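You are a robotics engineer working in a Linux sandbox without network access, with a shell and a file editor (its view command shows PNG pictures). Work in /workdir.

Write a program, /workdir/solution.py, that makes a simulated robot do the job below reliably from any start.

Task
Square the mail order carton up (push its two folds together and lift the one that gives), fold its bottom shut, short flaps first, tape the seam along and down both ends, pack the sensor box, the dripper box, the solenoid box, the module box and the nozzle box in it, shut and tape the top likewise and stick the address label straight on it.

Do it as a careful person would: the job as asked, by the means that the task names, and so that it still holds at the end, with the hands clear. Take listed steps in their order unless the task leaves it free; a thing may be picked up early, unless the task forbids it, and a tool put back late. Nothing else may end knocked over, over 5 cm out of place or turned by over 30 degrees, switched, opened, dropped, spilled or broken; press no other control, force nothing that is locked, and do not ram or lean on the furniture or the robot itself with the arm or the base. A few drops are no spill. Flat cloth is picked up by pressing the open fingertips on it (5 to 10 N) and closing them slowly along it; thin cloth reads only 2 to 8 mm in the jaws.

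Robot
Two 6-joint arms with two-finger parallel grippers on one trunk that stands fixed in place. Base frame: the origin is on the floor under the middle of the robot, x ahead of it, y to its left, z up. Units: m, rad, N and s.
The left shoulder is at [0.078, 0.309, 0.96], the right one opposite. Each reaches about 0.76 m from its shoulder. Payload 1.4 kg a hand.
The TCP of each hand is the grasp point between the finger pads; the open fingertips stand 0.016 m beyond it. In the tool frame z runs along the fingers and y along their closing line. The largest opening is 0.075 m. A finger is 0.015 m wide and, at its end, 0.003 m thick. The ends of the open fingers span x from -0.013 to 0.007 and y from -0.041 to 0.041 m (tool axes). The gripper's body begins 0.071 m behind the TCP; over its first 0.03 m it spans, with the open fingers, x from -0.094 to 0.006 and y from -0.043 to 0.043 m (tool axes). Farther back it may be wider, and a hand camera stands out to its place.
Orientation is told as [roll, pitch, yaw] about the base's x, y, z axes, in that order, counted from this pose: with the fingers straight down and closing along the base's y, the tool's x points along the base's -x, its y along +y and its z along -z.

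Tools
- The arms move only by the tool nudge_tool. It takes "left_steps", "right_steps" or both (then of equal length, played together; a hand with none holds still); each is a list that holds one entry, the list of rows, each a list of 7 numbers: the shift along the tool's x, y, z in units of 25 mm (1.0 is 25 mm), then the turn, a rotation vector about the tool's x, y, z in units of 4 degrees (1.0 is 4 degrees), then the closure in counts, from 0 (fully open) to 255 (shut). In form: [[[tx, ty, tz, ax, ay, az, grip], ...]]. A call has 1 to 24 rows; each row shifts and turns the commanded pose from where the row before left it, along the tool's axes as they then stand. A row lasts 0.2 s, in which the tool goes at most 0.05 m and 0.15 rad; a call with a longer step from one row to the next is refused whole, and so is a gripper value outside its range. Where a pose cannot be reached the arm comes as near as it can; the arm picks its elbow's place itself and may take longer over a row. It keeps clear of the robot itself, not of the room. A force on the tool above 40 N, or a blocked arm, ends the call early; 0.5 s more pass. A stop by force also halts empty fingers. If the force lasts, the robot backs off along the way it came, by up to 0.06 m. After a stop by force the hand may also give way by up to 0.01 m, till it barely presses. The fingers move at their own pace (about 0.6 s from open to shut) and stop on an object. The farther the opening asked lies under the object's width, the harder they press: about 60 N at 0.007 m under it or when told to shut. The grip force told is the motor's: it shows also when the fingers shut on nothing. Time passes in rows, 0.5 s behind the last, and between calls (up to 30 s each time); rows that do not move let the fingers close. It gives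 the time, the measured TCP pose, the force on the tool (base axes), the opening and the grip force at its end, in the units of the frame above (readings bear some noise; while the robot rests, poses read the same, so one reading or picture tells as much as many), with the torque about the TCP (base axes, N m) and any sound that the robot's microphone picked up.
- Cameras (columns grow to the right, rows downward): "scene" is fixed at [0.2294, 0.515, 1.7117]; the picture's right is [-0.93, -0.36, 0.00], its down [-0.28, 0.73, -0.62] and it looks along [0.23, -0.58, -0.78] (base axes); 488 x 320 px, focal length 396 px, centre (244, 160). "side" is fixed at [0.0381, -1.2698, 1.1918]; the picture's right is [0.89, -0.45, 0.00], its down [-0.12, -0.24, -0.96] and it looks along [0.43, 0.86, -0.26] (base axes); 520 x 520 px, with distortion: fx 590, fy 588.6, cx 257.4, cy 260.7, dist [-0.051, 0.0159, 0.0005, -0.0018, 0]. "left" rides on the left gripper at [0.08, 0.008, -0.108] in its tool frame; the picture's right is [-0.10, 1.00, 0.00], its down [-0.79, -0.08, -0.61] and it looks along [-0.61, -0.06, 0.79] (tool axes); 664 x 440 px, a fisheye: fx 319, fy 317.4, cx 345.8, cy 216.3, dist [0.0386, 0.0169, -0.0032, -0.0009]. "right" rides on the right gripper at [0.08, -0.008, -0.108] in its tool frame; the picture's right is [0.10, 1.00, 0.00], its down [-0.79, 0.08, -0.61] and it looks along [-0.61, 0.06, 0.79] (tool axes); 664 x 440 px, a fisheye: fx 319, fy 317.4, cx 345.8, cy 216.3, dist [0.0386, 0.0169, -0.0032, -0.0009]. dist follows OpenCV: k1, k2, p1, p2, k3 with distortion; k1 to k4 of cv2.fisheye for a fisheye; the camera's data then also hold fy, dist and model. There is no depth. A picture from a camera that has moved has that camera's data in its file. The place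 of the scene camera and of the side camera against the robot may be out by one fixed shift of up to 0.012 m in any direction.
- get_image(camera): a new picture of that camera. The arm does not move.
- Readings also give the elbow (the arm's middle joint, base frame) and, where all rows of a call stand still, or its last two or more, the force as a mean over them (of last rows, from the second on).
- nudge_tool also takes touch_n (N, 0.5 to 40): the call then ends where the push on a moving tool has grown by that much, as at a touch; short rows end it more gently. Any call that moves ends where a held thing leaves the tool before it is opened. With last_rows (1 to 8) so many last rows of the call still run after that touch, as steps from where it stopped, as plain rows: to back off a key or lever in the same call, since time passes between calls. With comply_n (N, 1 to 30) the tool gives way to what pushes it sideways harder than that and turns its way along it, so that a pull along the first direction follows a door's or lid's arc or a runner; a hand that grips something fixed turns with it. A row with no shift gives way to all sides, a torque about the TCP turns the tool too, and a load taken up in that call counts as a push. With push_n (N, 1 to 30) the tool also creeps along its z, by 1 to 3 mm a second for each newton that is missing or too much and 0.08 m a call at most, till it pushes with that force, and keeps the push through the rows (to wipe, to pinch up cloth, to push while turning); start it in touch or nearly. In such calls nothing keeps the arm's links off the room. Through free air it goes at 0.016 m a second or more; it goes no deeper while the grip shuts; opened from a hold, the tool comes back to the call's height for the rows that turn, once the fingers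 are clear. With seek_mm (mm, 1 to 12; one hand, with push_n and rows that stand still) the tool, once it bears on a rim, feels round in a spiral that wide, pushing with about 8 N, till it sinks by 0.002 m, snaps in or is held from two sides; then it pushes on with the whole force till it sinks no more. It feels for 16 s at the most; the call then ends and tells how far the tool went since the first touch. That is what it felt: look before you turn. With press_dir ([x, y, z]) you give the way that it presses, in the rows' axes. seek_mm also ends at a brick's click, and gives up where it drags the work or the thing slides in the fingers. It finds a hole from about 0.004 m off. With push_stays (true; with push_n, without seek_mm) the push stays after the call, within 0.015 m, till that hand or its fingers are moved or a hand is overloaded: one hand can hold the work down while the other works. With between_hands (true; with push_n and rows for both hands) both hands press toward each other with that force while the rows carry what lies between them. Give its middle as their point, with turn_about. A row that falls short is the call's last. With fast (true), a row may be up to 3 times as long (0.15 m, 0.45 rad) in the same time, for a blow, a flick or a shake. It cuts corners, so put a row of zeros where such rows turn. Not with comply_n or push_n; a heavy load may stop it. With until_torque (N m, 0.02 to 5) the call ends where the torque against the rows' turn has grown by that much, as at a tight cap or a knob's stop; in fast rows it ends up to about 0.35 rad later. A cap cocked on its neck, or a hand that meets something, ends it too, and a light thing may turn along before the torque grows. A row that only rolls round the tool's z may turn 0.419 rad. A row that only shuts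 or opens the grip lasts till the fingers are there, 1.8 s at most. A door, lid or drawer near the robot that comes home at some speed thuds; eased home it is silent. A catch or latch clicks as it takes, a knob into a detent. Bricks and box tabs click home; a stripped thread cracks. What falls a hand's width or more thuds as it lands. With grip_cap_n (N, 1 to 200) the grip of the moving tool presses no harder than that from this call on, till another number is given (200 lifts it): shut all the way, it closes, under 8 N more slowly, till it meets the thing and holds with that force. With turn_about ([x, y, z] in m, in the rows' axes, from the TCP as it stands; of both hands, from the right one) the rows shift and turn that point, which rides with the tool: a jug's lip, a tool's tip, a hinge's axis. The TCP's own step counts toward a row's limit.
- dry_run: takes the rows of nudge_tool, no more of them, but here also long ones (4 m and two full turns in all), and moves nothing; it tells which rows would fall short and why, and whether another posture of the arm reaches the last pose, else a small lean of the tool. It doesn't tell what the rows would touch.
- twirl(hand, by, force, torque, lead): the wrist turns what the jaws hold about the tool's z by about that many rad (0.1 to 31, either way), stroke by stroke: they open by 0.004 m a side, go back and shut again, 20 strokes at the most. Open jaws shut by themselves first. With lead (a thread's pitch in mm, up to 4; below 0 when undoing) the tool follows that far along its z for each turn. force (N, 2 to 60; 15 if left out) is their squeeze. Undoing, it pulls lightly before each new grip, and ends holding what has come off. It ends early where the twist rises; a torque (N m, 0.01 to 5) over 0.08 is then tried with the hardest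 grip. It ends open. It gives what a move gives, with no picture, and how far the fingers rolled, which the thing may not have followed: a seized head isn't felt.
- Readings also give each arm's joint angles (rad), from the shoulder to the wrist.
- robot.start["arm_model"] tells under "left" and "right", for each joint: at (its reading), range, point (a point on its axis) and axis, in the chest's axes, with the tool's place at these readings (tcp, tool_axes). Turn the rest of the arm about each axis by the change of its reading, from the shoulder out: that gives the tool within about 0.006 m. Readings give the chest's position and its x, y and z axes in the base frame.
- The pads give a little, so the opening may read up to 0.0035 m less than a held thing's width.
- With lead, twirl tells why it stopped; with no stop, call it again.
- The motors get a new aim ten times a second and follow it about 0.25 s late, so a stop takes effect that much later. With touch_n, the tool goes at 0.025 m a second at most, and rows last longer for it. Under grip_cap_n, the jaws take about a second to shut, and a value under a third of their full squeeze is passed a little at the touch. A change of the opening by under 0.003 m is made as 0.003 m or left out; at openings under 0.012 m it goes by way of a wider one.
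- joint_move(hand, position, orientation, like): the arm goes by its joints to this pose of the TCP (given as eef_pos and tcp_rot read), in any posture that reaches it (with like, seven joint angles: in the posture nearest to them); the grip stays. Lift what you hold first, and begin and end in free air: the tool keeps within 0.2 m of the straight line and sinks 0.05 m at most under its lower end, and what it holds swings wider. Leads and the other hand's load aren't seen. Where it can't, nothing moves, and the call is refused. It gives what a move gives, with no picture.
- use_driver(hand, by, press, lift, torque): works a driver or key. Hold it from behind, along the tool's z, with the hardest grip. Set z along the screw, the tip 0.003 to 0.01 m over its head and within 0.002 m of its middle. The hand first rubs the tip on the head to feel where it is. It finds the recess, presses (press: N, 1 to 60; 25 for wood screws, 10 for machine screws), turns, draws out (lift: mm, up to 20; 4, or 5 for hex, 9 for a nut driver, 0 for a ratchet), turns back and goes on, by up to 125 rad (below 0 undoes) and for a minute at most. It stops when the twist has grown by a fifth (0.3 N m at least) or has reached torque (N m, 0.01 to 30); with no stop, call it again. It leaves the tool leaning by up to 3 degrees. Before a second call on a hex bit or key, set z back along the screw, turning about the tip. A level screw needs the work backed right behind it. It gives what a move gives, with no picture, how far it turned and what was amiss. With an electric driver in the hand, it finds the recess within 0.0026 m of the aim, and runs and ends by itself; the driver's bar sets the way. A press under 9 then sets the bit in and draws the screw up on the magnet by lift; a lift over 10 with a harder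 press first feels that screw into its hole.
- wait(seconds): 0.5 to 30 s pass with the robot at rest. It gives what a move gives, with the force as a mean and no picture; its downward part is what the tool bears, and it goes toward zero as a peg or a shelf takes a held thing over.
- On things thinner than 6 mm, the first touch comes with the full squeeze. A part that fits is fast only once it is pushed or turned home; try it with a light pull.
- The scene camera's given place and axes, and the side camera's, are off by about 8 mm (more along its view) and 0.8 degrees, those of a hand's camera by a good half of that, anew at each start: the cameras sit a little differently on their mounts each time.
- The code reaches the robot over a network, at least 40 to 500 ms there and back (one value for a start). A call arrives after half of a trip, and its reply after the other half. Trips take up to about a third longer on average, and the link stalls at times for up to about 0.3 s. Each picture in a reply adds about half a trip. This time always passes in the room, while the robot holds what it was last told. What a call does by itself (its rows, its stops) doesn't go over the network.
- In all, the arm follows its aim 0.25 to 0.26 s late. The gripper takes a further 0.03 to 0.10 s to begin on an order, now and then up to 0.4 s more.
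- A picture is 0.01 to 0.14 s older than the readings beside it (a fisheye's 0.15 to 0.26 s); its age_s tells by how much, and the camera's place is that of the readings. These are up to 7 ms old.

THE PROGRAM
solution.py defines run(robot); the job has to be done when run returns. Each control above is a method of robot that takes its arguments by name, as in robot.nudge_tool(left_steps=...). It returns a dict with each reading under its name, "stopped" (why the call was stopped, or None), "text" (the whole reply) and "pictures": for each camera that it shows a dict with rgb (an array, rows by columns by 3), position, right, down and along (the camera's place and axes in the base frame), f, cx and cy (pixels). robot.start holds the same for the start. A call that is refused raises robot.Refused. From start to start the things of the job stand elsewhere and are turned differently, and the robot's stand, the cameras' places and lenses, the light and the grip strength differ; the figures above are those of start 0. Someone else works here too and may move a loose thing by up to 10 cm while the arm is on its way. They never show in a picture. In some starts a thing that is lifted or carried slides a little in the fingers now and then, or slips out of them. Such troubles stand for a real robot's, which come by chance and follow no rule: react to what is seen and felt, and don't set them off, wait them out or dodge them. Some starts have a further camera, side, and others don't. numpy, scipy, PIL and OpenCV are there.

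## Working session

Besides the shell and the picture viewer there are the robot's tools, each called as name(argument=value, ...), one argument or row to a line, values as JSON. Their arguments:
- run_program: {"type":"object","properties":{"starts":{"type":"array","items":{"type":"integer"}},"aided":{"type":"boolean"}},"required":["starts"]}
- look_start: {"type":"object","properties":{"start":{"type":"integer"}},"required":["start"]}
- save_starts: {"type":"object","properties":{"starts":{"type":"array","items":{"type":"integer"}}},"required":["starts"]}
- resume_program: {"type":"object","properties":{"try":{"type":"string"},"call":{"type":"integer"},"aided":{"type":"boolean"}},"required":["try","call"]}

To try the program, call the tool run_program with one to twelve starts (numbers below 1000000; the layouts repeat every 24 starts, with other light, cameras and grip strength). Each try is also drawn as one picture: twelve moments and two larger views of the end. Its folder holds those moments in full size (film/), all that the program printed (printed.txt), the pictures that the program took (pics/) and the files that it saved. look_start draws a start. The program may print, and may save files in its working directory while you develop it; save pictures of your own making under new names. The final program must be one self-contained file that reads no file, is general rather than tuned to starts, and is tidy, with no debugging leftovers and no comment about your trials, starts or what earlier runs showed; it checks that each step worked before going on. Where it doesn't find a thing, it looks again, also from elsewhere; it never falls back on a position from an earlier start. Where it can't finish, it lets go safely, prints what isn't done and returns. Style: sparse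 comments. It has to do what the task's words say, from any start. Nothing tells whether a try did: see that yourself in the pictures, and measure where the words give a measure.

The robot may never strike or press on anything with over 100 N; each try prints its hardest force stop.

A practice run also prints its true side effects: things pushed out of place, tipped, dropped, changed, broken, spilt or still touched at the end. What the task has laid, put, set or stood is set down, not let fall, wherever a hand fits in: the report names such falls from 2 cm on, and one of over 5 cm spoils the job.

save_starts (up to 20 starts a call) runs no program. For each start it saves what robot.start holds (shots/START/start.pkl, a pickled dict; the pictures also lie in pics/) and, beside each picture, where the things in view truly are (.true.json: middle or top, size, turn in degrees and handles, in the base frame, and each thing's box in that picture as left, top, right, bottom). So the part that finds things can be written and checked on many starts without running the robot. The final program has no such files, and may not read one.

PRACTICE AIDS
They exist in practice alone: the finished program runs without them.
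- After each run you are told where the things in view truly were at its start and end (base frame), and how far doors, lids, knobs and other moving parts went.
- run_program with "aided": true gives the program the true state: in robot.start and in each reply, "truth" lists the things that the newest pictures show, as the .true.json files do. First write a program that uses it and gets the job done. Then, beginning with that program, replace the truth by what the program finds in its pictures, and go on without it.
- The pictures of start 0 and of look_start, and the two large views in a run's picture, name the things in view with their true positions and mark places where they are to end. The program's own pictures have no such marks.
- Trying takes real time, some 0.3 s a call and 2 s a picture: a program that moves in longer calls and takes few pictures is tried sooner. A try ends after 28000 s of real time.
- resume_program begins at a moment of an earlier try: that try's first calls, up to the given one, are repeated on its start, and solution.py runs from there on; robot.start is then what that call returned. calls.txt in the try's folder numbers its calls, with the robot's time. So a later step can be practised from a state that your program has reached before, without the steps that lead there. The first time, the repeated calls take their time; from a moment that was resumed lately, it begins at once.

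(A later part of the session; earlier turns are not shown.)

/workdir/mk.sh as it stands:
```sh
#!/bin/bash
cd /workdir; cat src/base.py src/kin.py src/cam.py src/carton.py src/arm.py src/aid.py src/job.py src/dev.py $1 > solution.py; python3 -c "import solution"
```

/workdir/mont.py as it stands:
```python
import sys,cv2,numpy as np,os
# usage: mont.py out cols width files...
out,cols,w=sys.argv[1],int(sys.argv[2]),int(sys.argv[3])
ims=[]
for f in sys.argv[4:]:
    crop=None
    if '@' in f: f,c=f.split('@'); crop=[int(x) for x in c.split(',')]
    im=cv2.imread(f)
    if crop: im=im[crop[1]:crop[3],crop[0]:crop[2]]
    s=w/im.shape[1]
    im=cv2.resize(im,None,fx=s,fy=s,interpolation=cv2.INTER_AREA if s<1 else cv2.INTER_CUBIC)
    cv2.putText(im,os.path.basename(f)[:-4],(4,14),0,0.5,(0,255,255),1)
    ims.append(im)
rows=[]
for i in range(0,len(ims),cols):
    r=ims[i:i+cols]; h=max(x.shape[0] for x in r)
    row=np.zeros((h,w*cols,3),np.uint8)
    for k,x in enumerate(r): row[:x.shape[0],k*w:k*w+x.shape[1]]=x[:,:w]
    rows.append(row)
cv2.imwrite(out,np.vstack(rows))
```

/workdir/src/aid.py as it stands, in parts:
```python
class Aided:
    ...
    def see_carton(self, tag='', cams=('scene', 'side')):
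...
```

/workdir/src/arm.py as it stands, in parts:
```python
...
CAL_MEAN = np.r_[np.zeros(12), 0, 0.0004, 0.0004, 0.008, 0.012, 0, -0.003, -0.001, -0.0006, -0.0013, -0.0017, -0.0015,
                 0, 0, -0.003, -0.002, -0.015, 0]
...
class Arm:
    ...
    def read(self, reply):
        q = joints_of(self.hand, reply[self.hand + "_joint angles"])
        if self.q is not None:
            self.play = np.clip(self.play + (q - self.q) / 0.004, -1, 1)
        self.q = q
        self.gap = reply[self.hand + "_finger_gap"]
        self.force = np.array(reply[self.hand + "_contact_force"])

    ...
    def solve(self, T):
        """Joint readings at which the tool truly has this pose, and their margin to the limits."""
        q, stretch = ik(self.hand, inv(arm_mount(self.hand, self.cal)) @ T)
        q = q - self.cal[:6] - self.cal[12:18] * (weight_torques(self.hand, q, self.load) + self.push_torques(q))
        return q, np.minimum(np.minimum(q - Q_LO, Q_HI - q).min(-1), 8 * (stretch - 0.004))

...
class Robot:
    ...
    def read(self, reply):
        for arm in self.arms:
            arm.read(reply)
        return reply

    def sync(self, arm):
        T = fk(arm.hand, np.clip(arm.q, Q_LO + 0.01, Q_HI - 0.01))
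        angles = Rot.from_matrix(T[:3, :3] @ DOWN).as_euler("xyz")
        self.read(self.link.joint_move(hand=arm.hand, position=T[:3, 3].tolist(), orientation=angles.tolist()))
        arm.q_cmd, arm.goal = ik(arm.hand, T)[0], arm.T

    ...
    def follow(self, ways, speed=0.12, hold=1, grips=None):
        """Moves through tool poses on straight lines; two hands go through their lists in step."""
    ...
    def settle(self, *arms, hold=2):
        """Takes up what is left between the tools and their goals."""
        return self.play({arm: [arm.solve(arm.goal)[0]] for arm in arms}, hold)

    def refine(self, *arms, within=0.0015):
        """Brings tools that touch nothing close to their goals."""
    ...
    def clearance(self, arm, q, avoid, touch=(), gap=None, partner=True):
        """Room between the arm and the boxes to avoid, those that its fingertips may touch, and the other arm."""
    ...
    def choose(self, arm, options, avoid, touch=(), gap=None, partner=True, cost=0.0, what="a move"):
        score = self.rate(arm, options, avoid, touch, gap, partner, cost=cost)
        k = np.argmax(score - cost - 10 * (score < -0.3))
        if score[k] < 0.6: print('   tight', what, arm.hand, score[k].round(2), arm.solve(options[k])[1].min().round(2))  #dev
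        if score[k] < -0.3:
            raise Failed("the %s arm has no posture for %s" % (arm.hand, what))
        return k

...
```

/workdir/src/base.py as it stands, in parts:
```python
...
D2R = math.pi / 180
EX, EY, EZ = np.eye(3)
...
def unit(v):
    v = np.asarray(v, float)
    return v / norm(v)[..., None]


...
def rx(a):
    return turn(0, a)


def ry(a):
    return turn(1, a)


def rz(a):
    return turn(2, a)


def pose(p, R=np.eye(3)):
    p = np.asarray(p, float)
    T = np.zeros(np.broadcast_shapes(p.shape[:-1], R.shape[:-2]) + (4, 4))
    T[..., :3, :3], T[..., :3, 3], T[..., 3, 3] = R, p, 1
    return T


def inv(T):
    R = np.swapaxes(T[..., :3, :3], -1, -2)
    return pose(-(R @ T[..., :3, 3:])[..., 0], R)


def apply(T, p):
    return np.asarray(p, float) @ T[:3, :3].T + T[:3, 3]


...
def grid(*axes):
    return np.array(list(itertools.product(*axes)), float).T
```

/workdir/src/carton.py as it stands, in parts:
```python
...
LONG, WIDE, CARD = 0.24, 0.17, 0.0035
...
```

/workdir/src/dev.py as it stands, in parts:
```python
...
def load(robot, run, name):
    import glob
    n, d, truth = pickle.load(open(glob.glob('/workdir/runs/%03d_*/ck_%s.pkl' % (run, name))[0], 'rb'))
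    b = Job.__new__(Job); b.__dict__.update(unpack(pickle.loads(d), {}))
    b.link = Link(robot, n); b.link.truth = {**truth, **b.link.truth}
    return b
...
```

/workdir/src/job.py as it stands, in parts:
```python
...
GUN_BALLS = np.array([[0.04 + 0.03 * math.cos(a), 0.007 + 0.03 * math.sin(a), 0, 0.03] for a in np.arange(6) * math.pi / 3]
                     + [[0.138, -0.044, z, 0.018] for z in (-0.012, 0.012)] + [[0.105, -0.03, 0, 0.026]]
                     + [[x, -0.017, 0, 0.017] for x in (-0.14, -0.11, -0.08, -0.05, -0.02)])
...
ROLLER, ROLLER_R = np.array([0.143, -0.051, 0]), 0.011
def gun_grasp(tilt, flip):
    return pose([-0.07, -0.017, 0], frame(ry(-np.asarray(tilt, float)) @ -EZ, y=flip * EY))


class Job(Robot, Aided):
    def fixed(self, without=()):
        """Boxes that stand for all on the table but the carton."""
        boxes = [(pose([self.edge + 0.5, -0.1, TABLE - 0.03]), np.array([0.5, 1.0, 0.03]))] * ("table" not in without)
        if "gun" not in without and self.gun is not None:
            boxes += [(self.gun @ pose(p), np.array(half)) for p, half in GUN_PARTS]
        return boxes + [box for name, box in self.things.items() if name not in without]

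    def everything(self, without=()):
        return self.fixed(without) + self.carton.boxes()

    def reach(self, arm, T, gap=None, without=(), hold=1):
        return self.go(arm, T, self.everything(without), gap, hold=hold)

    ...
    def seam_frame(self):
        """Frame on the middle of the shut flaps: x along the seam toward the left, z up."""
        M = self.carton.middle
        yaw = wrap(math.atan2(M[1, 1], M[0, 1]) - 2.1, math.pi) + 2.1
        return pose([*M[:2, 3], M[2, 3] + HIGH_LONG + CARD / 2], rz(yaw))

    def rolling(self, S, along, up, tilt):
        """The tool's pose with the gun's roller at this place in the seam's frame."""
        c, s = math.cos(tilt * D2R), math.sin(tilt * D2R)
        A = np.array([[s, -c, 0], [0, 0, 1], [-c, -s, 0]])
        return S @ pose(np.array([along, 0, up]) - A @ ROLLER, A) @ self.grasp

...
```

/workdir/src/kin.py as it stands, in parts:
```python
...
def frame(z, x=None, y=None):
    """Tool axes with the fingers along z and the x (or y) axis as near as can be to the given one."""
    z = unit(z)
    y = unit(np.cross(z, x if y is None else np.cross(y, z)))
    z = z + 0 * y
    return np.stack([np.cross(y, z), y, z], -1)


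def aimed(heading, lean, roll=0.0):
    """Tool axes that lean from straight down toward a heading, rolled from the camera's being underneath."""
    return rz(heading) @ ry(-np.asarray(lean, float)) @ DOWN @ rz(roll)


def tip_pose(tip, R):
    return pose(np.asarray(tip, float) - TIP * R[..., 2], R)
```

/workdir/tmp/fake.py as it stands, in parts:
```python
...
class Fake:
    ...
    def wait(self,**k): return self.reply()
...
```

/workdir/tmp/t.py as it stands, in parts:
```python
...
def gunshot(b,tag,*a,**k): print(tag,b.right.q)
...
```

resume_program(
  try="033_start0",
  call=144,
  aided=true,
)

```text
start 0: the program ran to its end; ended at 332 s after 30 calls; force stops 0; side effects: order gun is still touched; picture: runs/037_start0/film.png
truly, at the start (base frame, m): mail order carton middle [0.53, -0.195, 0.742], turned -90.0 degrees; sensor box middle [0.725, -0.097, 0.76], turned -152.0 degrees; mail order carton inside top [0.485, -0.195, 0.828], turned -90.0 degrees; dripper box middle [0.408, 0.034, 0.757], turned 169.0 degrees; solenoid box middle [0.668, 0.163, 0.76], turned 23.0 degrees; module box middle [0.424, 0.176, 0.756], turned -95.0 degrees; nozzle box middle [0.62, -0.018, 0.755], turned 13.0 degrees; address label middle [0.705, 0.045, 0.815], turned -90.0 degrees; mail order carton front bottom flap middle [0.436, -0.195, 0.742], turned to 0.0 degrees (shut 90.0, open 0.0); mail order carton left bottom flap middle [0.44, -0.16, 0.749], turned to 0.0 degrees (shut 90.0, open 0.0); mail order carton back bottom flap middle [0.436, -0.365, 0.752], turned to 0.0 degrees (shut 90.0, open 0.0); mail order carton left wall middle [0.53, -0.16, 0.749], turned to 2.0 degrees (shut 90.0, open 0.0); mail order carton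 right bottom flap middle [0.44, -0.4, 0.745], turned to -0.0 degrees (shut 90.0, open 0.0); mail order carton back wall middle [0.53, -0.365, 0.752], turned to 178.0 degrees (shut 90.0, open 0.0); mail order carton right wall middle [0.53, -0.4, 0.745], turned to 2.0 degrees (shut 90.0, open 0.0); mail order carton left top flap middle [0.62, -0.16, 0.749], turned to 0.0 degrees (shut 90.0, open 0.0)
truly, at the end (base frame, m): mail order carton middle [0.445, -0.208, 0.876], turned -56.0 degrees; sensor box middle [0.725, -0.097, 0.76], turned -152.0 degrees; mail order carton inside top [0.517, -0.159, 0.921], turned -56.0 degrees; dripper box middle [0.408, 0.034, 0.757], turned 169.0 degrees; solenoid box middle [0.668, 0.163, 0.76], turned 23.0 degrees; module box middle [0.424, 0.176, 0.756], turned -95.0 degrees; nozzle box middle [0.62, -0.012, 0.755], turned 7.0 degrees; address label middle [0.705, 0.045, 0.815], turned -90.0 degrees; red tape gun middle [0.443, -0.043, 1.019], turned 125.0 degrees; mail order carton left bottom flap middle [0.473, -0.097, 0.916], turned to 99.1 degrees (shut 90.0, open 0.0); mail order carton left wall middle [0.451, -0.061, 0.876], turned to 87.7 degrees (shut 90.0, open 0.0); mail order carton front bottom flap middle [0.48, -0.184, 0.927], turned to 90.3 degrees (shut 90.0, open 0.0); mail order carton back bottom flap middle [0.556, -0.141, 0.927], turned to 90.3 degrees (shut 90.0, open 0.0); mail order carton back wall middle [0.592, -0.116, 0.876], turned to 92.3 degrees (shut 90.0, open 0.0); mail order carton right bottom flap middle [0.564, -0.227, 0.921], turned to 92.4 degrees (shut 90.0, open 0.0); mail order carton left top flap middle [0.451, -0.061, 0.787], turned to 0.9 degrees (shut 90.0, open 0.0)
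truly, parts that move: mail order carton front bottom flap turns from 90 (shut) to 0 (open) degrees: 0 at the start, 0 to 90.3 on the way, 90.3 at the end; mail order carton left bottom flap turns from 90 (shut) to 0 (open) degrees: 0 at the start, 0 to 99.2 on the way, 99.1 at the end; mail order carton back bottom flap turns from 90 (shut) to 0 (open) degrees: 0 at the start, 0 to 90.4 on the way, 90.3 at the end; mail order carton left wall turns from 90 (shut) to 0 (open) degrees: 2 at the start, 2 to 87.7 on the way, 87.7 at the end; mail order carton right bottom flap turns from 90 (shut) to 0 (open) degrees: -0 at the start, -0 to 92.4 on the way, 92.4 at the end; mail order carton back wall turns from 90 (shut) to 0 (open) degrees: 178 at the start, 92.3 to 178 on the way, 92.3 at the end; mail order carton right wall turns from 90 (shut) to 0 (open) degrees: 2 at the start, 2 to 87.7 on the way, 87.7 at the end; mail order carton left top flap turns from 90 (shut) to 0 (open) degrees: 0 at the start, 0 to 0.9 on the way, 0.9 at the end
   [147] heard: rip
   [148] heard: rip
 [149] b roller [-132.    3.  -10.] tilt 32 F [ 4.5 -0.2  0.7] gap 0.0217 
 [151] b2 roller [-139.   -1.   20.] tilt 29 F [ 0.6 -0.3  1.4] gap 0.0217 
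 [153] b3 roller [-72.   8.  12.] tilt 14 F [ 0.8 -1.2 -1.2] gap 0.0217 
   [154] heard: snap, rip, rip
 [155] c roller [19.  9. 10.] tilt 12 F [  2.2  -2.7 -10.4] gap 0.0217 
0.05475144407149827
[159 310s] free mid [ 0.502 -0.136  0.876] X [ 0. -0. -1.] Y [-0.54  0.84 -0.  ] shear 88 flaps [90 92 90 99] [-1  0  4  1]
checkpoint half call 159
   [160] heard: rip, rip, rip
   [161] heard: rip
 [162] d roller [115. -10.   7.] tilt -50 F [ 3.1  2.8 -6. ] gap 0.0217 
checkpoint end call 162
 [164] e roller [133.  -1. -53.] tilt -52 F [0.9 1.1 1.5] gap 0.0217 
[166 322s] down mid [ 0.502 -0.14   0.876] X [ 0.  0. -1.] Y [-0.55  0.84  0.  ] shear 88 flaps [90 92 90 99] [-1  0  4  1]
checkpoint down call 166
 [168] f roller [148.  -5. -52.] tilt -20 F [-0.3  0.6 -0.1] gap 0.0217 
 [170] g roller [157. -20. -35.] tilt 10 F [-0.5  0.4 -2.1] gap 0.0217 
   [171] heard: snap
 [172] h roller [188.  -0. -43.] tilt 10 F [ 0.3  0.  -0.1] gap 0.0217 
[174 332s] cut mid [ 0.518 -0.162  0.876] X [ 0.  0. -1.] Y [-0.56  0.83  0.  ] shear 88 flaps [90 92 90 99] [-1  0  4  1]
```

```bash
cd /workdir/runs/037_start0 && python3 ../../mont.py ../../tmp/m.png 4 330 b_side.png@200,150,330,270 b2_side.png@200,150,330,270 b3_side.png@200,150,330,270 c_side.png@170,150,300,270 d_side.png@120,130,290,270 e_side.png@120,130,290,270 g_side.png@120,130,290,270 cut_side.png@140,130,310,270 free_scene.png@190,80,310,200 down_scene.png@190,80,310,200 cut_scene.png@190,80,310,200
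```

```text
(no output)
```

View /workdir/tmp/m.png

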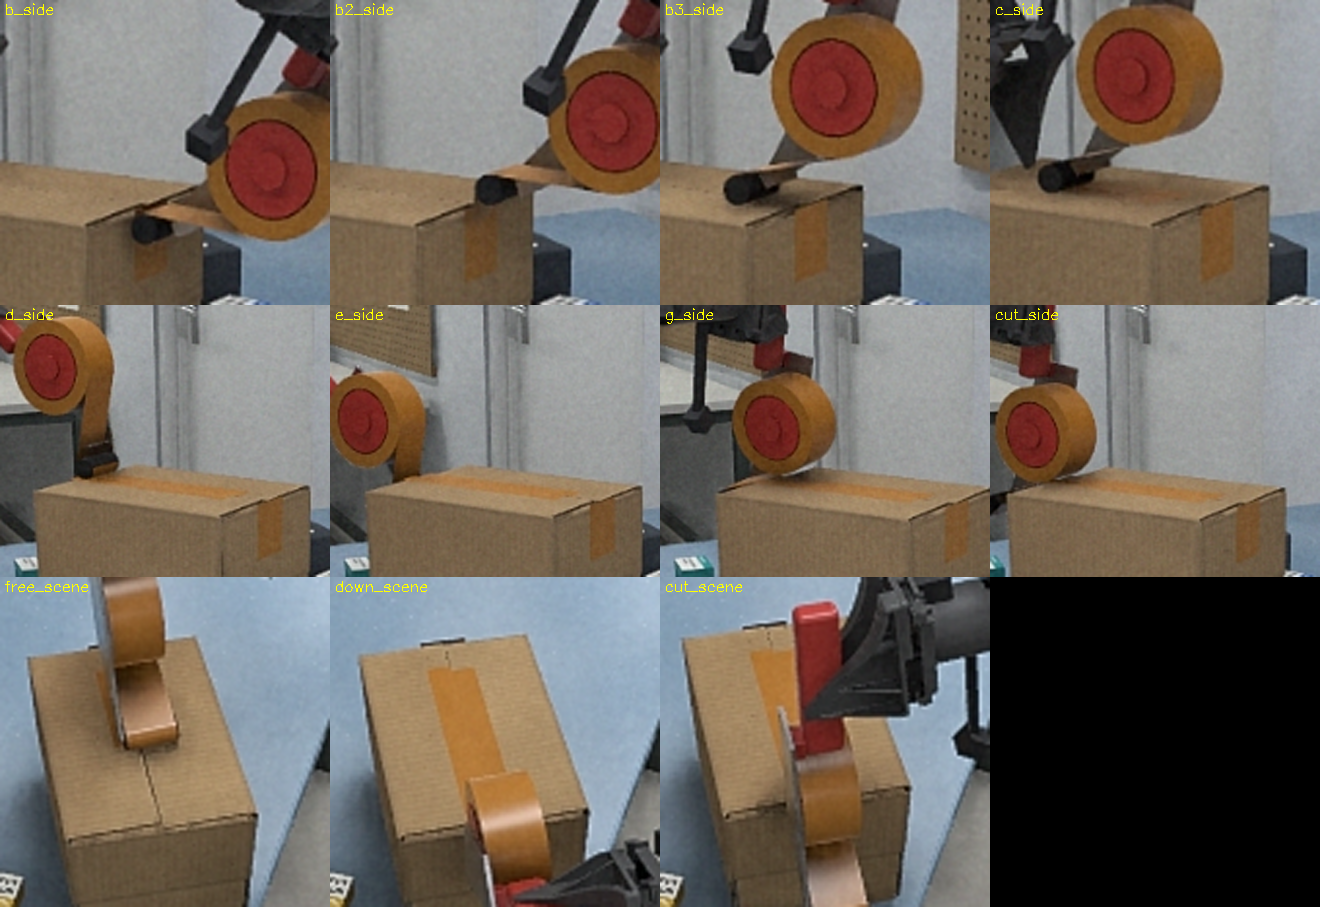

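```bash
cd /workdir; cd runs/037_start0 && python3 ../../mont.py ../../tmp/m.png 3 440 b2_side.png@245,200,315,260 b3_side.png@230,195,300,255 c_side.png@230,195,300,255 ../036_start0/b3_side.png@240,195,310,255 ../034_start0/B1_side.png@215,200,285,260 ../034_start0/B2_side.png@205,185,275,245
```

```text
(no output)
```

View /workdir/tmp/m.png

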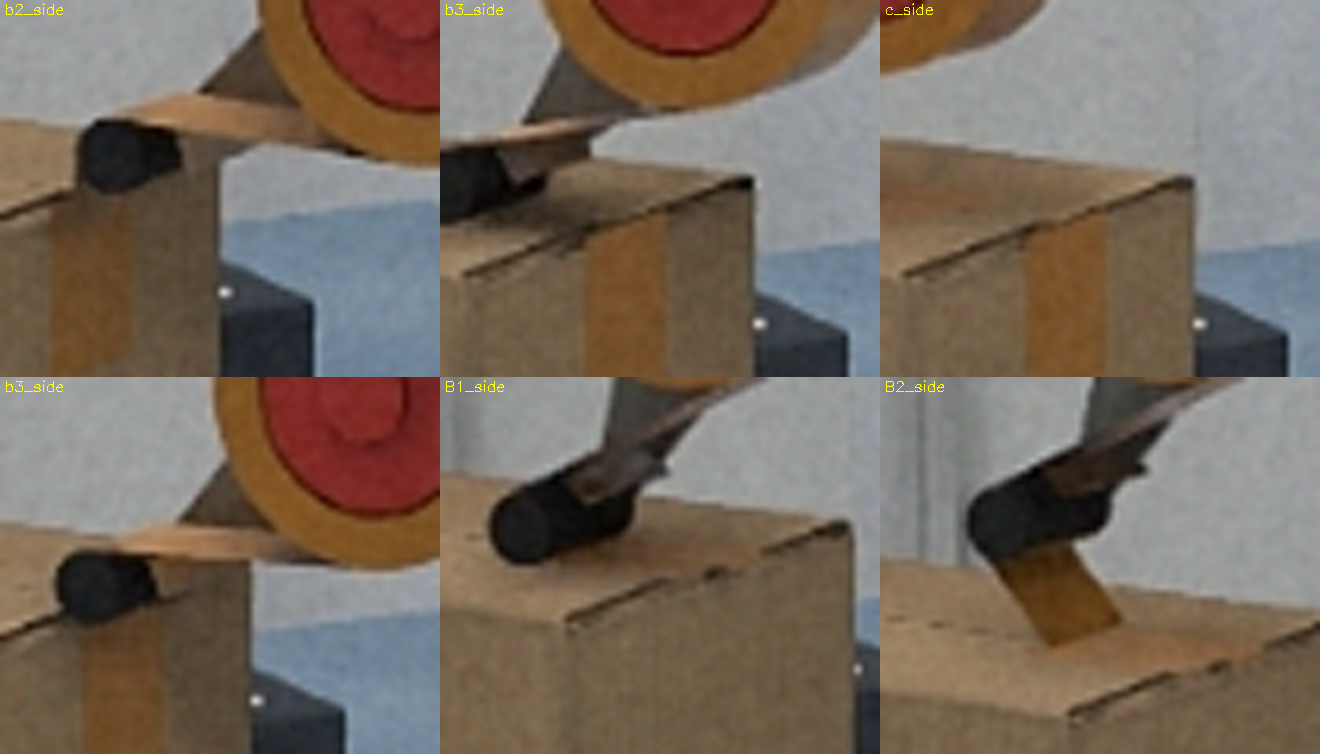

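```bash
cd /workdir && cat >> src/dev.py <<'E'
def peek(b,arm,target,eye_dir,dist,tag):
    """points the hand's camera at a target from a direction"""
    d=unit(eye_dir); roll,j1,j2=grid(np.arange(-180,180,15)*D2R,(-0.3,0,0.3),(-0.5,-0.25,0))
    up=np.array([-d[1],d[0],0.]); C=pose(np.array(target)+d*dist,frame(-d,x=up)@rz(roll)@ry(j1)@rx(j2))
    T=C@inv(arm.mount); k=b.choose(arm,T[:,None],b.everything(),cost=abs(j1)+abs(j2))
    b.reach(arm,T[k]); r=b.link.get_image(camera=arm.hand); cv2.imwrite(tag+'.png',r['pictures'][arm.hand]['rgb'][...,::-1])
E
cat > exp15.py <<'E'
def run(robot):
    b=load(robot,37,'down'); L,R=b.arms; b.link.n=174
    b.read(b.link.wait(seconds=0.5)); b.sync(R)
    S=b.seam_frame(); g=lambda *a: b.rolling(S,*a)
    b.follow({R:[g(0.19,0.05,10),g(-0.15,0.06,10)]},0.12); b.see_carton('away'); S=b.seam_frame()
    peek(b,L,apply(S,[0.12,0,-0.03]),S[:3,:3]@[1,0.5,0.5],0.2,'end')
E
./mk.sh exp15.py
```

```text
(no output)
```

resume_program(
  try="037_start0",
  call=174,
  aided=true,
)

```text
start 0: the program ran to its end; ended at 345 s after 7 calls; force stops 0; side effects: order gun is still touched; picture: runs/038_start0/film.png
truly, at the start (base frame, m): mail order carton middle [0.53, -0.195, 0.742], turned -90.0 degrees; sensor box middle [0.725, -0.097, 0.76], turned -152.0 degrees; mail order carton inside top [0.485, -0.195, 0.828], turned -90.0 degrees; dripper box middle [0.408, 0.034, 0.757], turned 169.0 degrees; solenoid box middle [0.668, 0.163, 0.76], turned 23.0 degrees; module box middle [0.424, 0.176, 0.756], turned -95.0 degrees; nozzle box middle [0.62, -0.018, 0.755], turned 13.0 degrees; address label middle [0.705, 0.045, 0.815], turned -90.0 degrees; mail order carton front bottom flap middle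 [0.436, -0.195, 0.742], turned to 0.0 degrees (shut 90.0, open 0.0); mail order carton left bottom flap middle [0.44, -0.16, 0.749], turned to 0.0 degrees (shut 90.0, open 0.0); mail order carton back bottom flap middle [0.436, -0.365, 0.752], turned to 0.0 degrees (shut 90.0, open 0.0); mail order carton left wall middle [0.53, -0.16, 0.749], turned to 2.0 degrees (shut 90.0, open 0.0); mail order carton right bottom flap middle [0.44, -0.4, 0.745], turned to -0.0 degrees (shut 90.0, open 0.0); mail order carton back wall middle [0.53, -0.365, 0.752], turned to 178.0 degrees (shut 90.0, open 0.0); mail order carton right wall middle [0.53, -0.4, 0.745], turned to 2.0 degrees (shut 90.0, open 0.0); mail order carton left top flap middle [0.62, -0.16, 0.749], turned to 0.0 degrees (shut 90.0, open 0.0)
truly, at the end (base frame, m): mail order carton middle [0.444, -0.208, 0.876], turned -56.0 degrees; sensor box middle [0.725, -0.097, 0.76], turned -152.0 degrees; mail order carton inside top [0.516, -0.16, 0.921], turned -56.0 degrees; dripper box middle [0.408, 0.034, 0.757], turned 169.0 degrees; solenoid box middle [0.668, 0.163, 0.76], turned 23.0 degrees; module box middle [0.424, 0.176, 0.756], turned -95.0 degrees; nozzle box middle [0.62, -0.012, 0.755], turned 7.0 degrees; address label middle [0.705, 0.045, 0.815], turned -90.0 degrees; mail order carton left wall middle [0.45, -0.061, 0.876], turned to 87.7 degrees (shut 90.0, open 0.0); red tape gun middle [0.628, -0.332, 1.122], turned 126.0 degrees; mail order carton left bottom flap middle [0.473, -0.097, 0.916], turned to 99.1 degrees (shut 90.0, open 0.0); mail order carton left top flap middle [0.451, -0.062, 0.787], turned to 0.9 degrees (shut 90.0, open 0.0); mail order carton front bottom flap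 middle [0.48, -0.184, 0.927], turned to 90.3 degrees (shut 90.0, open 0.0); mail order carton back bottom flap middle [0.556, -0.141, 0.927], turned to 90.3 degrees (shut 90.0, open 0.0); mail order carton back wall middle [0.592, -0.117, 0.876], turned to 92.3 degrees (shut 90.0, open 0.0); mail order carton front top flap middle [0.444, -0.208, 0.783], turned to -0.0 degrees (shut 90.0, open 0.0)
truly, parts that move: mail order carton front bottom flap turns from 90 (shut) to 0 (open) degrees: 0 at the start, 0 to 90.3 on the way, 90.3 at the end; mail order carton left bottom flap turns from 90 (shut) to 0 (open) degrees: 0 at the start, 0 to 99.2 on the way, 99.1 at the end; mail order carton back bottom flap turns from 90 (shut) to 0 (open) degrees: 0 at the start, 0 to 90.4 on the way, 90.3 at the end; mail order carton left wall turns from 90 (shut) to 0 (open) degrees: 2 at the start, 2 to 87.7 on the way, 87.7 at the end; mail order carton right bottom flap turns from 90 (shut) to 0 (open) degrees: -0 at the start, -0 to 92.4 on the way, 92.4 at the end; mail order carton back wall turns from 90 (shut) to 0 (open) degrees: 178 at the start, 92.3 to 178 on the way, 92.3 at the end; mail order carton right wall turns from 90 (shut) to 0 (open) degrees: 2 at the start, 2 to 87.7 on the way, 87.7 at the end; mail order carton left top flap turns from 90 (shut) to 0 (open) degrees: 0 at the start, 0 to 0.9 on the way, 0.9 at the end
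[179 339s] away mid [ 0.518 -0.162  0.876] X [ 0. -0. -1.] Y [-0.56  0.83 -0.  ] shear 88 flaps [90 92 90 99] [-1  0  4  1]
```

```bash
cd /workdir/runs/038_start0 && python3 ../../mont.py ../../tmp/m.png 2 600 away_scene.png@190,80,320,200 end.png
```

```text
(no output)
```

View /workdir/tmp/m.png

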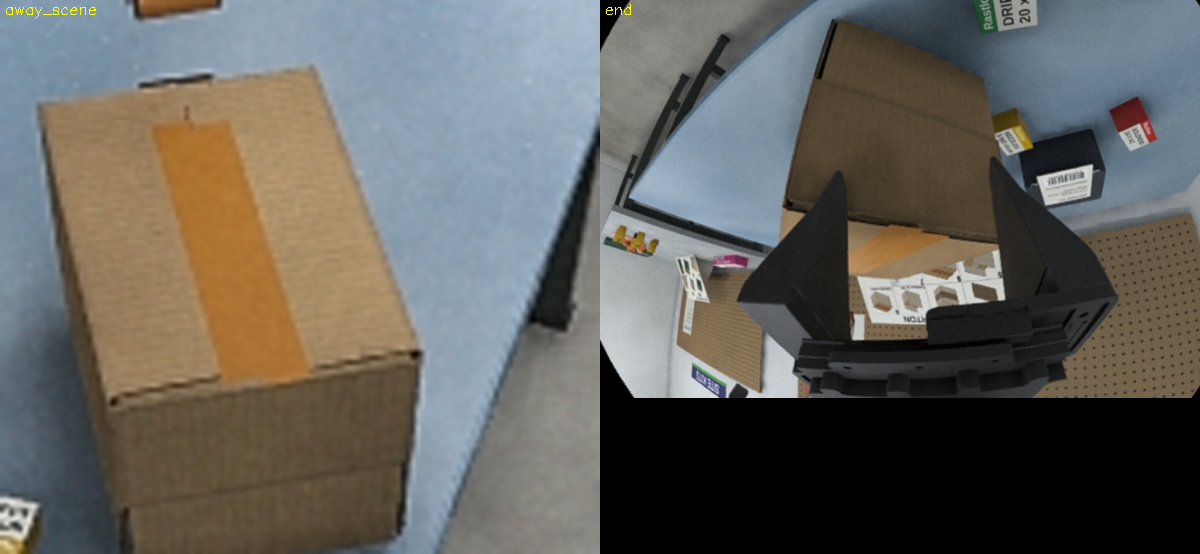

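```bash
cd /workdir
cat > tmp/tp.py <<'E'
exec(open('/workdir/tmp/fake.py').read())
b=load(Fake(),33,'pre'); L,R=b.arms; E=LONG/2+CARD; r=ROLLER_R
L.cal=CAL_MEAN.copy(); R.cal=CAL_MEAN.copy(); L.push=None; b.things={}
def trial(x,y,psi,top,tilt=0.1):
    S=pose([x,y,top],rz(psi*D2R))
    b.grasp=gun_grasp(tilt,-1); R.held=np.c_[apply(inv(b.grasp),GUN_BALLS[:,:3]),GUN_BALLS[:,3]]
    first=np.array([b.rolling(S,*p) for p in [(-E-r-0.02,-0.035,25),(-E-r,0.01,25),(-0.05,r,10)]])
    last=np.array([b.rolling(S,*p) for p in [(0.1,r,-40),(E+r,0,-48),(E+r,-0.055,-48),(E+0.05,-0.04,-20)]])
    m=min(R.solve(first)[1].min(),R.solve(last)[1].min())
    if m<0.05: return '  -  (%5.2f)      '%m
    heading,lean,roll,s,t=grid(np.arange(-75,31,15)*D2R,np.arange(10,71,15)*D2R,np.arange(-90,91,45)*D2R,(-0.07,-0.02,0.03,0.08),(-0.06,0,0.06))
    O=tip_pose(apply(S,np.c_[s,t,0*s]),aimed(L.heading(S[:3,3])+heading,lean,roll))
    q,mm=L.solve(O); k=np.flatnonzero(mm>0.15)
    if not len(k): return '  no reach       '
    box=[(S@pose([0,0,-0.05]),np.array([E,0.0885,0.05]))]
    room=np.min([b.clearance(L,q[k],b.fixed(),box,0,p) for p in R.solve(last)[0]],0)
    part=np.min([b.clearance(L,q[k],(),(),0,p) for p in R.solve(last)[0]],0)
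    part[room<np.minimum(part,0.004)]=-1
    j=k[part.argmax()]
    return '%3.0f m%.2f s%2.0f t%2.0f l%2.0f'%(part.max()*1e3,m,s[j]*100,t[j]*100,lean[j]/D2R)
for top in (0.931,0.8445):
  for x,y in ((0.48,-0.2),(0.48,-0.1),(0.54,-0.2),(0.54,-0.1),(0.5,0.0)):
    print(top,x,y,' | '.join('%d: %s'%(p,trial(x,y,p,top)) for p in (105,120,135,150,165)))
E
python3 tmp/tp.py
```

```text
0.931 0.48 -0.2 105: -30 m0.63 s 8 t-6 l70 | 120:  19 m0.47 s 8 t-6 l70 | 135:   -  (-0.02)       | 150:   -  (-0.56)       | 165:   -  (-1.42)      
0.931 0.48 -0.1 105: -39 m0.51 s 8 t-6 l70 | 120:  -5 m0.66 s 8 t-6 l70 | 135:  25 m0.23 s 3 t-6 l70 | 150:   -  (-0.31)       | 165:   -  (-0.87)      
0.931 0.54 -0.2 105: -32 m0.71 s 8 t-6 l70 | 120:   1 m0.14 s 8 t-6 l70 | 135:   -  (-0.41)       | 150:   -  (-0.97)       | 165:   -  (-1.77)      
0.931 0.54 -0.1 105: -32 m0.34 s 8 t 6 l70 | 120: -13 m0.39 s 8 t-6 l70 | 135:   -  (-0.19)       | 150:   -  (-0.75)       | 165:   -  (-1.32)      
0.931 0.5 0.0 105:   -  (-0.23)       | 120: -27 m0.41 s 8 t-6 l55 | 135:   8 m0.19 s 8 t-6 l70 | 150:   -  (-0.38)       | 165:   -  (-0.95)      
0.8445 0.48 -0.2 105: -31 m0.63 s 8 t-6 l55 | 120:  19 m0.44 s 8 t-6 l70 | 135:  45 m0.20 s 3 t-6 l70 | 150:   -  (-0.37)       | 165:   -  (-1.21)      
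0.8445 0.48 -0.1 105: -32 m0.53 s-2 t 6 l25 | 120:  11 m0.62 s 8 t-6 l70 | 135:  25 m0.42 s 3 t-6 l70 | 150:   -  (-0.12)       | 165:   -  (-0.68)      
0.8445 0.54 -0.2 105: -36 m0.67 s 8 t-6 l70 | 120:   4 m0.38 s 8 t-6 l70 | 135:   -  (-0.23)       | 150:   -  (-0.79)       | 165:   -  (-1.58)      
0.8445 0.54 -0.1 105: -36 m0.56 s 8 t 6 l25 | 120: -12 m0.65 s 8 t-6 l55 | 135:   -  ( 0.02)       | 150:   -  (-0.58)       | 165:   -  (-1.15)      
0.8445 0.5 0.0 105:   -  (-0.03)       | 120: -14 m0.64 s 8 t-6 l70 | 135:  20 m0.44 s 8 t-6 l70 | 150:   -  (-0.20)       | 165:   -  (-0.79)      
```

```bash
cd /workdir && cat > exp15.py <<'E'
def run(robot):
    b=load(robot,33,'pre'); L,R=b.arms
    S=b.seam_frame(); s=S[:3,0]; E=LONG/2+CARD; r=ROLLER_R
    g=lambda *a: b.rolling(S,*a); shot=lambda t,c=(): gunshot(b,t,S,c)
    for beta,F in ((-10,3),(-10,5),(-10,7),(5,3),(5,5)):
        R.push=None
        b.follow({R:g(-E-r-0.012,-0.04,beta)},0.08); b.refine(R,within=0.003)
        b.follow({R:g(-E-r+0.002,-0.04,beta)},0.04,hold=0)
        R.push=F*s; b.settle(R,hold=2)
        b.follow({R:g(-E-r+0.002,-0.012,beta)},0.03,hold=1); shot('w%d_%d'%(beta,F),('side',))
    R.push=None
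    b.follow({R:[g(-E-r,0.02,0),g(-E+0.025,0.02,0),g(-E+0.025,r,0)]},0.03,hold=1); shot('top')
    for k,F in enumerate((1,2,3,4)):
        R.push=-F*EZ
        b.follow({R:g(-E+0.05+0.025*k,r,0)},0.03,hold=1); shot('t%d'%F)
    shot('z',('side','scene'))
E
./mk.sh exp15.py
```

```text
(no output)
```

resume_program(
  try="033_start0",
  call=144,
  aided=true,
)

```text
start 0: the program ran to its end; ended at 333 s after 39 calls; force stops 0; side effects: order carton back bottom is still touched; order carton front bottom is still touched; order gun is still touched; picture: runs/039_start0/film.png
truly, at the start (base frame, m): mail order carton middle [0.53, -0.195, 0.742], turned -90.0 degrees; sensor box middle [0.725, -0.097, 0.76], turned -152.0 degrees; mail order carton inside top [0.485, -0.195, 0.828], turned -90.0 degrees; dripper box middle [0.408, 0.034, 0.757], turned 169.0 degrees; solenoid box middle [0.668, 0.163, 0.76], turned 23.0 degrees; module box middle [0.424, 0.176, 0.756], turned -95.0 degrees; nozzle box middle [0.62, -0.018, 0.755], turned 13.0 degrees; address label middle [0.705, 0.045, 0.815], turned -90.0 degrees; mail order carton front bottom flap middle [0.436, -0.195, 0.742], turned to 0.0 degrees (shut 90.0, open 0.0); mail order carton left bottom flap middle [0.44, -0.16, 0.749], turned to 0.0 degrees (shut 90.0, open 0.0); mail order carton back bottom flap middle [0.436, -0.365, 0.752], turned to 0.0 degrees (shut 90.0, open 0.0); mail order carton left wall middle [0.53, -0.16, 0.749], turned to 2.0 degrees (shut 90.0, open 0.0); mail order carton right bottom flap middle [0.44, -0.4, 0.745], turned to -0.0 degrees (shut 90.0, open 0.0); mail order carton back wall middle [0.53, -0.365, 0.752], turned to 178.0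 degrees (shut 90.0, open 0.0); mail order carton right wall middle [0.53, -0.4, 0.745], turned to 2.0 degrees (shut 90.0, open 0.0); mail order carton left top flap middle [0.62, -0.16, 0.749], turned to 0.0 degrees (shut 90.0, open 0.0)
truly, at the end (base frame, m): mail order carton middle [0.428, -0.18, 0.876], turned -57.0 degrees; sensor box middle [0.725, -0.097, 0.76], turned -152.0 degrees; mail order carton inside top [0.501, -0.133, 0.921], turned -57.0 degrees; dripper box middle [0.408, 0.034, 0.757], turned 169.0 degrees; solenoid box middle [0.668, 0.163, 0.76], turned 23.0 degrees; module box middle [0.424, 0.176, 0.756], turned -95.0 degrees; nozzle box middle [0.62, -0.012, 0.755], turned 7.0 degrees; address label middle [0.705, 0.045, 0.815], turned -90.0 degrees; mail order carton left bottom flap middle [0.459, -0.07, 0.916], turned to 99.1 degrees (shut 90.0, open 0.0); mail order carton left wall middle [0.437, -0.034, 0.876], turned to 87.7 degrees (shut 90.0, open 0.0); red tape gun middle [0.534, -0.185, 1.083], turned -90.0 degrees; mail order carton front bottom flap middle [0.465, -0.157, 0.927], turned to 90.5 degrees (shut 90.0, open 0.0); mail order carton back bottom flap middle [0.541, -0.115, 0.927], turned to 90.3 degrees (shut 90.0, open 0.0); mail order carton back wall middle [0.578, -0.092, 0.876], turned to 92.3 degrees (shut 90.0, open 0.0); mail order carton left top flap middle [0.437, -0.034, 0.786], turned to 0.9 degrees (shut 90.0, open 0.0); mail order carton right bottom flap middle [0.547, -0.201, 0.921], turned to 92.4 degrees (shut 90.0, open 0.0)
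truly, parts that move: mail order carton front bottom flap turns from 90 (shut) to 0 (open) degrees: 0 at the start, 0 to 90.5 on the way, 90.5 at the end; mail order carton left bottom flap turns from 90 (shut) to 0 (open) degrees: 0 at the start, 0 to 99.2 on the way, 99.1 at the end; mail order carton back bottom flap turns from 90 (shut) to 0 (open) degrees: 0 at the start, 0 to 90.3 on the way, 90.3 at the end; mail order carton left wall turns from 90 (shut) to 0 (open) degrees: 2 at the start, 2 to 87.7 on the way, 87.7 at the end; mail order carton right bottom flap turns from 90 (shut) to 0 (open) degrees: -0 at the start, -0 to 92.4 on the way, 92.4 at the end; mail order carton back wall turns from 90 (shut) to 0 (open) degrees: 178 at the start, 92.3 to 178 on the way, 92.3 at the end; mail order carton right wall turns from 90 (shut) to 0 (open) degrees: 2 at the start, 2 to 2 on the way, 2 at the end; mail order carton left top flap turns from 90 (shut) to 0 (open) degrees: 0 at the start, 0 to 0.9 on the way, 0.9 at the end
   [149] heard: rip
 [152] w-10_3 roller [-133.    4.  -19.] tilt -9 F [3.1 0.2 0.7] gap 0.0217 
   [156] heard: rip
   [157] heard: rip
 [158] w-10_5 roller [-131.    3.  -19.] tilt -9 F [5.1 0.3 1. ] gap 0.0217 
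   [159] heard: snap
   [161] heard: rip
   [162] heard: rip
 [163] w-10_7 roller [-131.    2.  -19.] tilt -9 F [6.9 0.5 0.9] gap 0.0217 
   [164] heard: snap
 [170] w5_3 roller [-130.    3.  -20.] tilt 6 F [2.8 0.8 1.3] gap 0.0217 
   [174] heard: rip
   [175] heard: rip
 [176] w5_5 roller [-130.    2.  -20.] tilt 6 F [4.8 0.2 0.9] gap 0.0217 
 [177] top roller [-102.    1.   13.] tilt -0 F [ 0.1 -1.2 -1. ] gap 0.0217 
 [178] t1 roller [-76.  -0.  11.] tilt -0 F [ 0.1 -0.2 -1.1] gap 0.0217 
 [179] t2 roller [-54.  -0.  11.] tilt -0 F [ 0.2 -0.8 -2.7] gap 0.0217 
 [180] t3 roller [-29.  -0.  11.] tilt -0 F [ 0.3 -0.4 -3.2] gap 0.0217 
   [181] heard: snap, rip
 [181] t4 roller [-6.  1. 10.] tilt -1 F [ 0.5 -0.4 -4.2] gap 0.0217 
 [183] z roller [-6.  1. 10.] tilt -1 F [ 0.5 -0.4 -4.2] gap 0.0217
```

```bash
cd /workdir
python3 - <<'E'
s=open('tmp/tp.py').read()
s=s.replace("(-E-r-0.02,-0.035,25),(-E-r,0.01,25),(-0.05,r,10)","(-E-r-0.02,-0.035,-10),(-E-r,0.01,-10),(-0.05,r,-10)")
s=s.replace("(E+r,-0.055,-48),(E+0.05,-0.04,-20)","(E+r,-0.08,-48),(E+0.05,-0.06,-25)")
s=s.replace("((0.48,-0.2),(0.48,-0.1),(0.54,-0.2),(0.54,-0.1),(0.5,0.0))","((0.46,-0.22),(0.46,-0.14),(0.46,-0.06),(0.51,-0.22),(0.51,-0.14),(0.51,-0.06))").replace("(105,120,135,150,165)","(120,130,140,150,160)")
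open('tmp/tp.py','w').write(s)
E
python3 tmp/tp.py
```

```text
0.931 0.46 -0.22 120:  19 m0.58 s 8 t-6 l70 | 130:  29 m0.36 s 3 t-6 l70 | 140:  55 m0.19 s-2 t-6 l70 | 150:  76 m0.10 s-2 t-6 l70 | 160:   -  ( 0.00)      
0.931 0.46 -0.14 120:   9 m0.71 s 8 t-6 l70 | 130:  24 m0.64 s 3 t-6 l70 | 140:  58 m0.41 s-2 t-6 l70 | 150:  88 m0.23 s-2 t-6 l70 | 160:  98 m0.11 s-7 t-6 l70
0.931 0.46 -0.06 120: -15 m0.66 s 8 t-6 l55 | 130:  13 m0.79 s 8 t-6 l70 | 140:  36 m0.71 s 3 t-6 l70 | 150:  73 m0.47 s-2 t-6 l70 | 160: 122 m0.27 s-7 t-6 l70
0.931 0.51 -0.22 120:  15 m0.66 s 8 t-6 l70 | 130:  19 m0.43 s 3 t-6 l70 | 140:  39 m0.24 s 3 t-6 l70 | 150:  44 m0.13 s 3 t-6 l70 | 160:   -  (-0.16)      
0.931 0.51 -0.14 120:   0 m0.79 s 8 t-6 l70 | 130:  20 m0.70 s 8 t-6 l70 | 140:  45 m0.47 s 3 t-6 l70 | 150:  60 m0.28 s-2 t-6 l70 | 160:  83 m0.05 s-7 t-6 l70
0.931 0.51 -0.06 120: -25 m0.76 s 8 t-6 l55 | 130:   9 m0.79 s 8 t-6 l70 | 140:  25 m0.58 s 3 t-6 l70 | 150:  62 m0.34 s-2 t-6 l70 | 160:  95 m0.09 s-7 t-6 l70
0.8445 0.46 -0.22 120:  19 m0.28 s 8 t-6 l70 | 130:  45 m0.15 s 3 t-6 l70 | 140:   -  (-0.03)       | 150:   -  (-0.24)       | 160:   -  (-0.64)      
0.8445 0.46 -0.14 120:  20 m0.44 s 8 t-6 l70 | 130:  24 m0.30 s 3 t-6 l70 | 140:  56 m0.17 s-2 t-6 l70 | 150:   -  ( 0.03)       | 160:   -  (-0.18)      
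0.8445 0.46 -0.06 120:   5 m0.63 s 8 t-6 l70 | 130:  20 m0.47 s 8 t-6 l70 | 140:  39 m0.32 s 3 t-6 l70 | 150:  79 m0.18 s-2 t-6 l70 | 160: 122 m0.08 s-7 t-6 l70
0.8445 0.51 -0.22 120:  14 m0.29 s 8 t-6 l70 | 130:  21 m0.16 s 8 t-6 l70 | 140:  39 m0.06 s 3 t-6 l70 | 150:   -  (-0.14)       | 160:   -  (-0.24)      
0.8445 0.51 -0.14 120:   2 m0.46 s 8 t-6 l70 | 130:  20 m0.31 s 8 t-6 l70 | 140:  45 m0.18 s 3 t-6 l70 | 150:  72 m0.07 s-7 t-6 l70 | 160:   -  (-0.09)      
0.8445 0.51 -0.06 120:  -7 m0.65 s 8 t-6 l70 | 130:  19 m0.48 s 8 t-6 l70 | 140:  25 m0.33 s 3 t-6 l70 | 150:  62 m0.20 s-2 t-6 l70 | 160:  95 m0.09 s-7 t-6 l70
```

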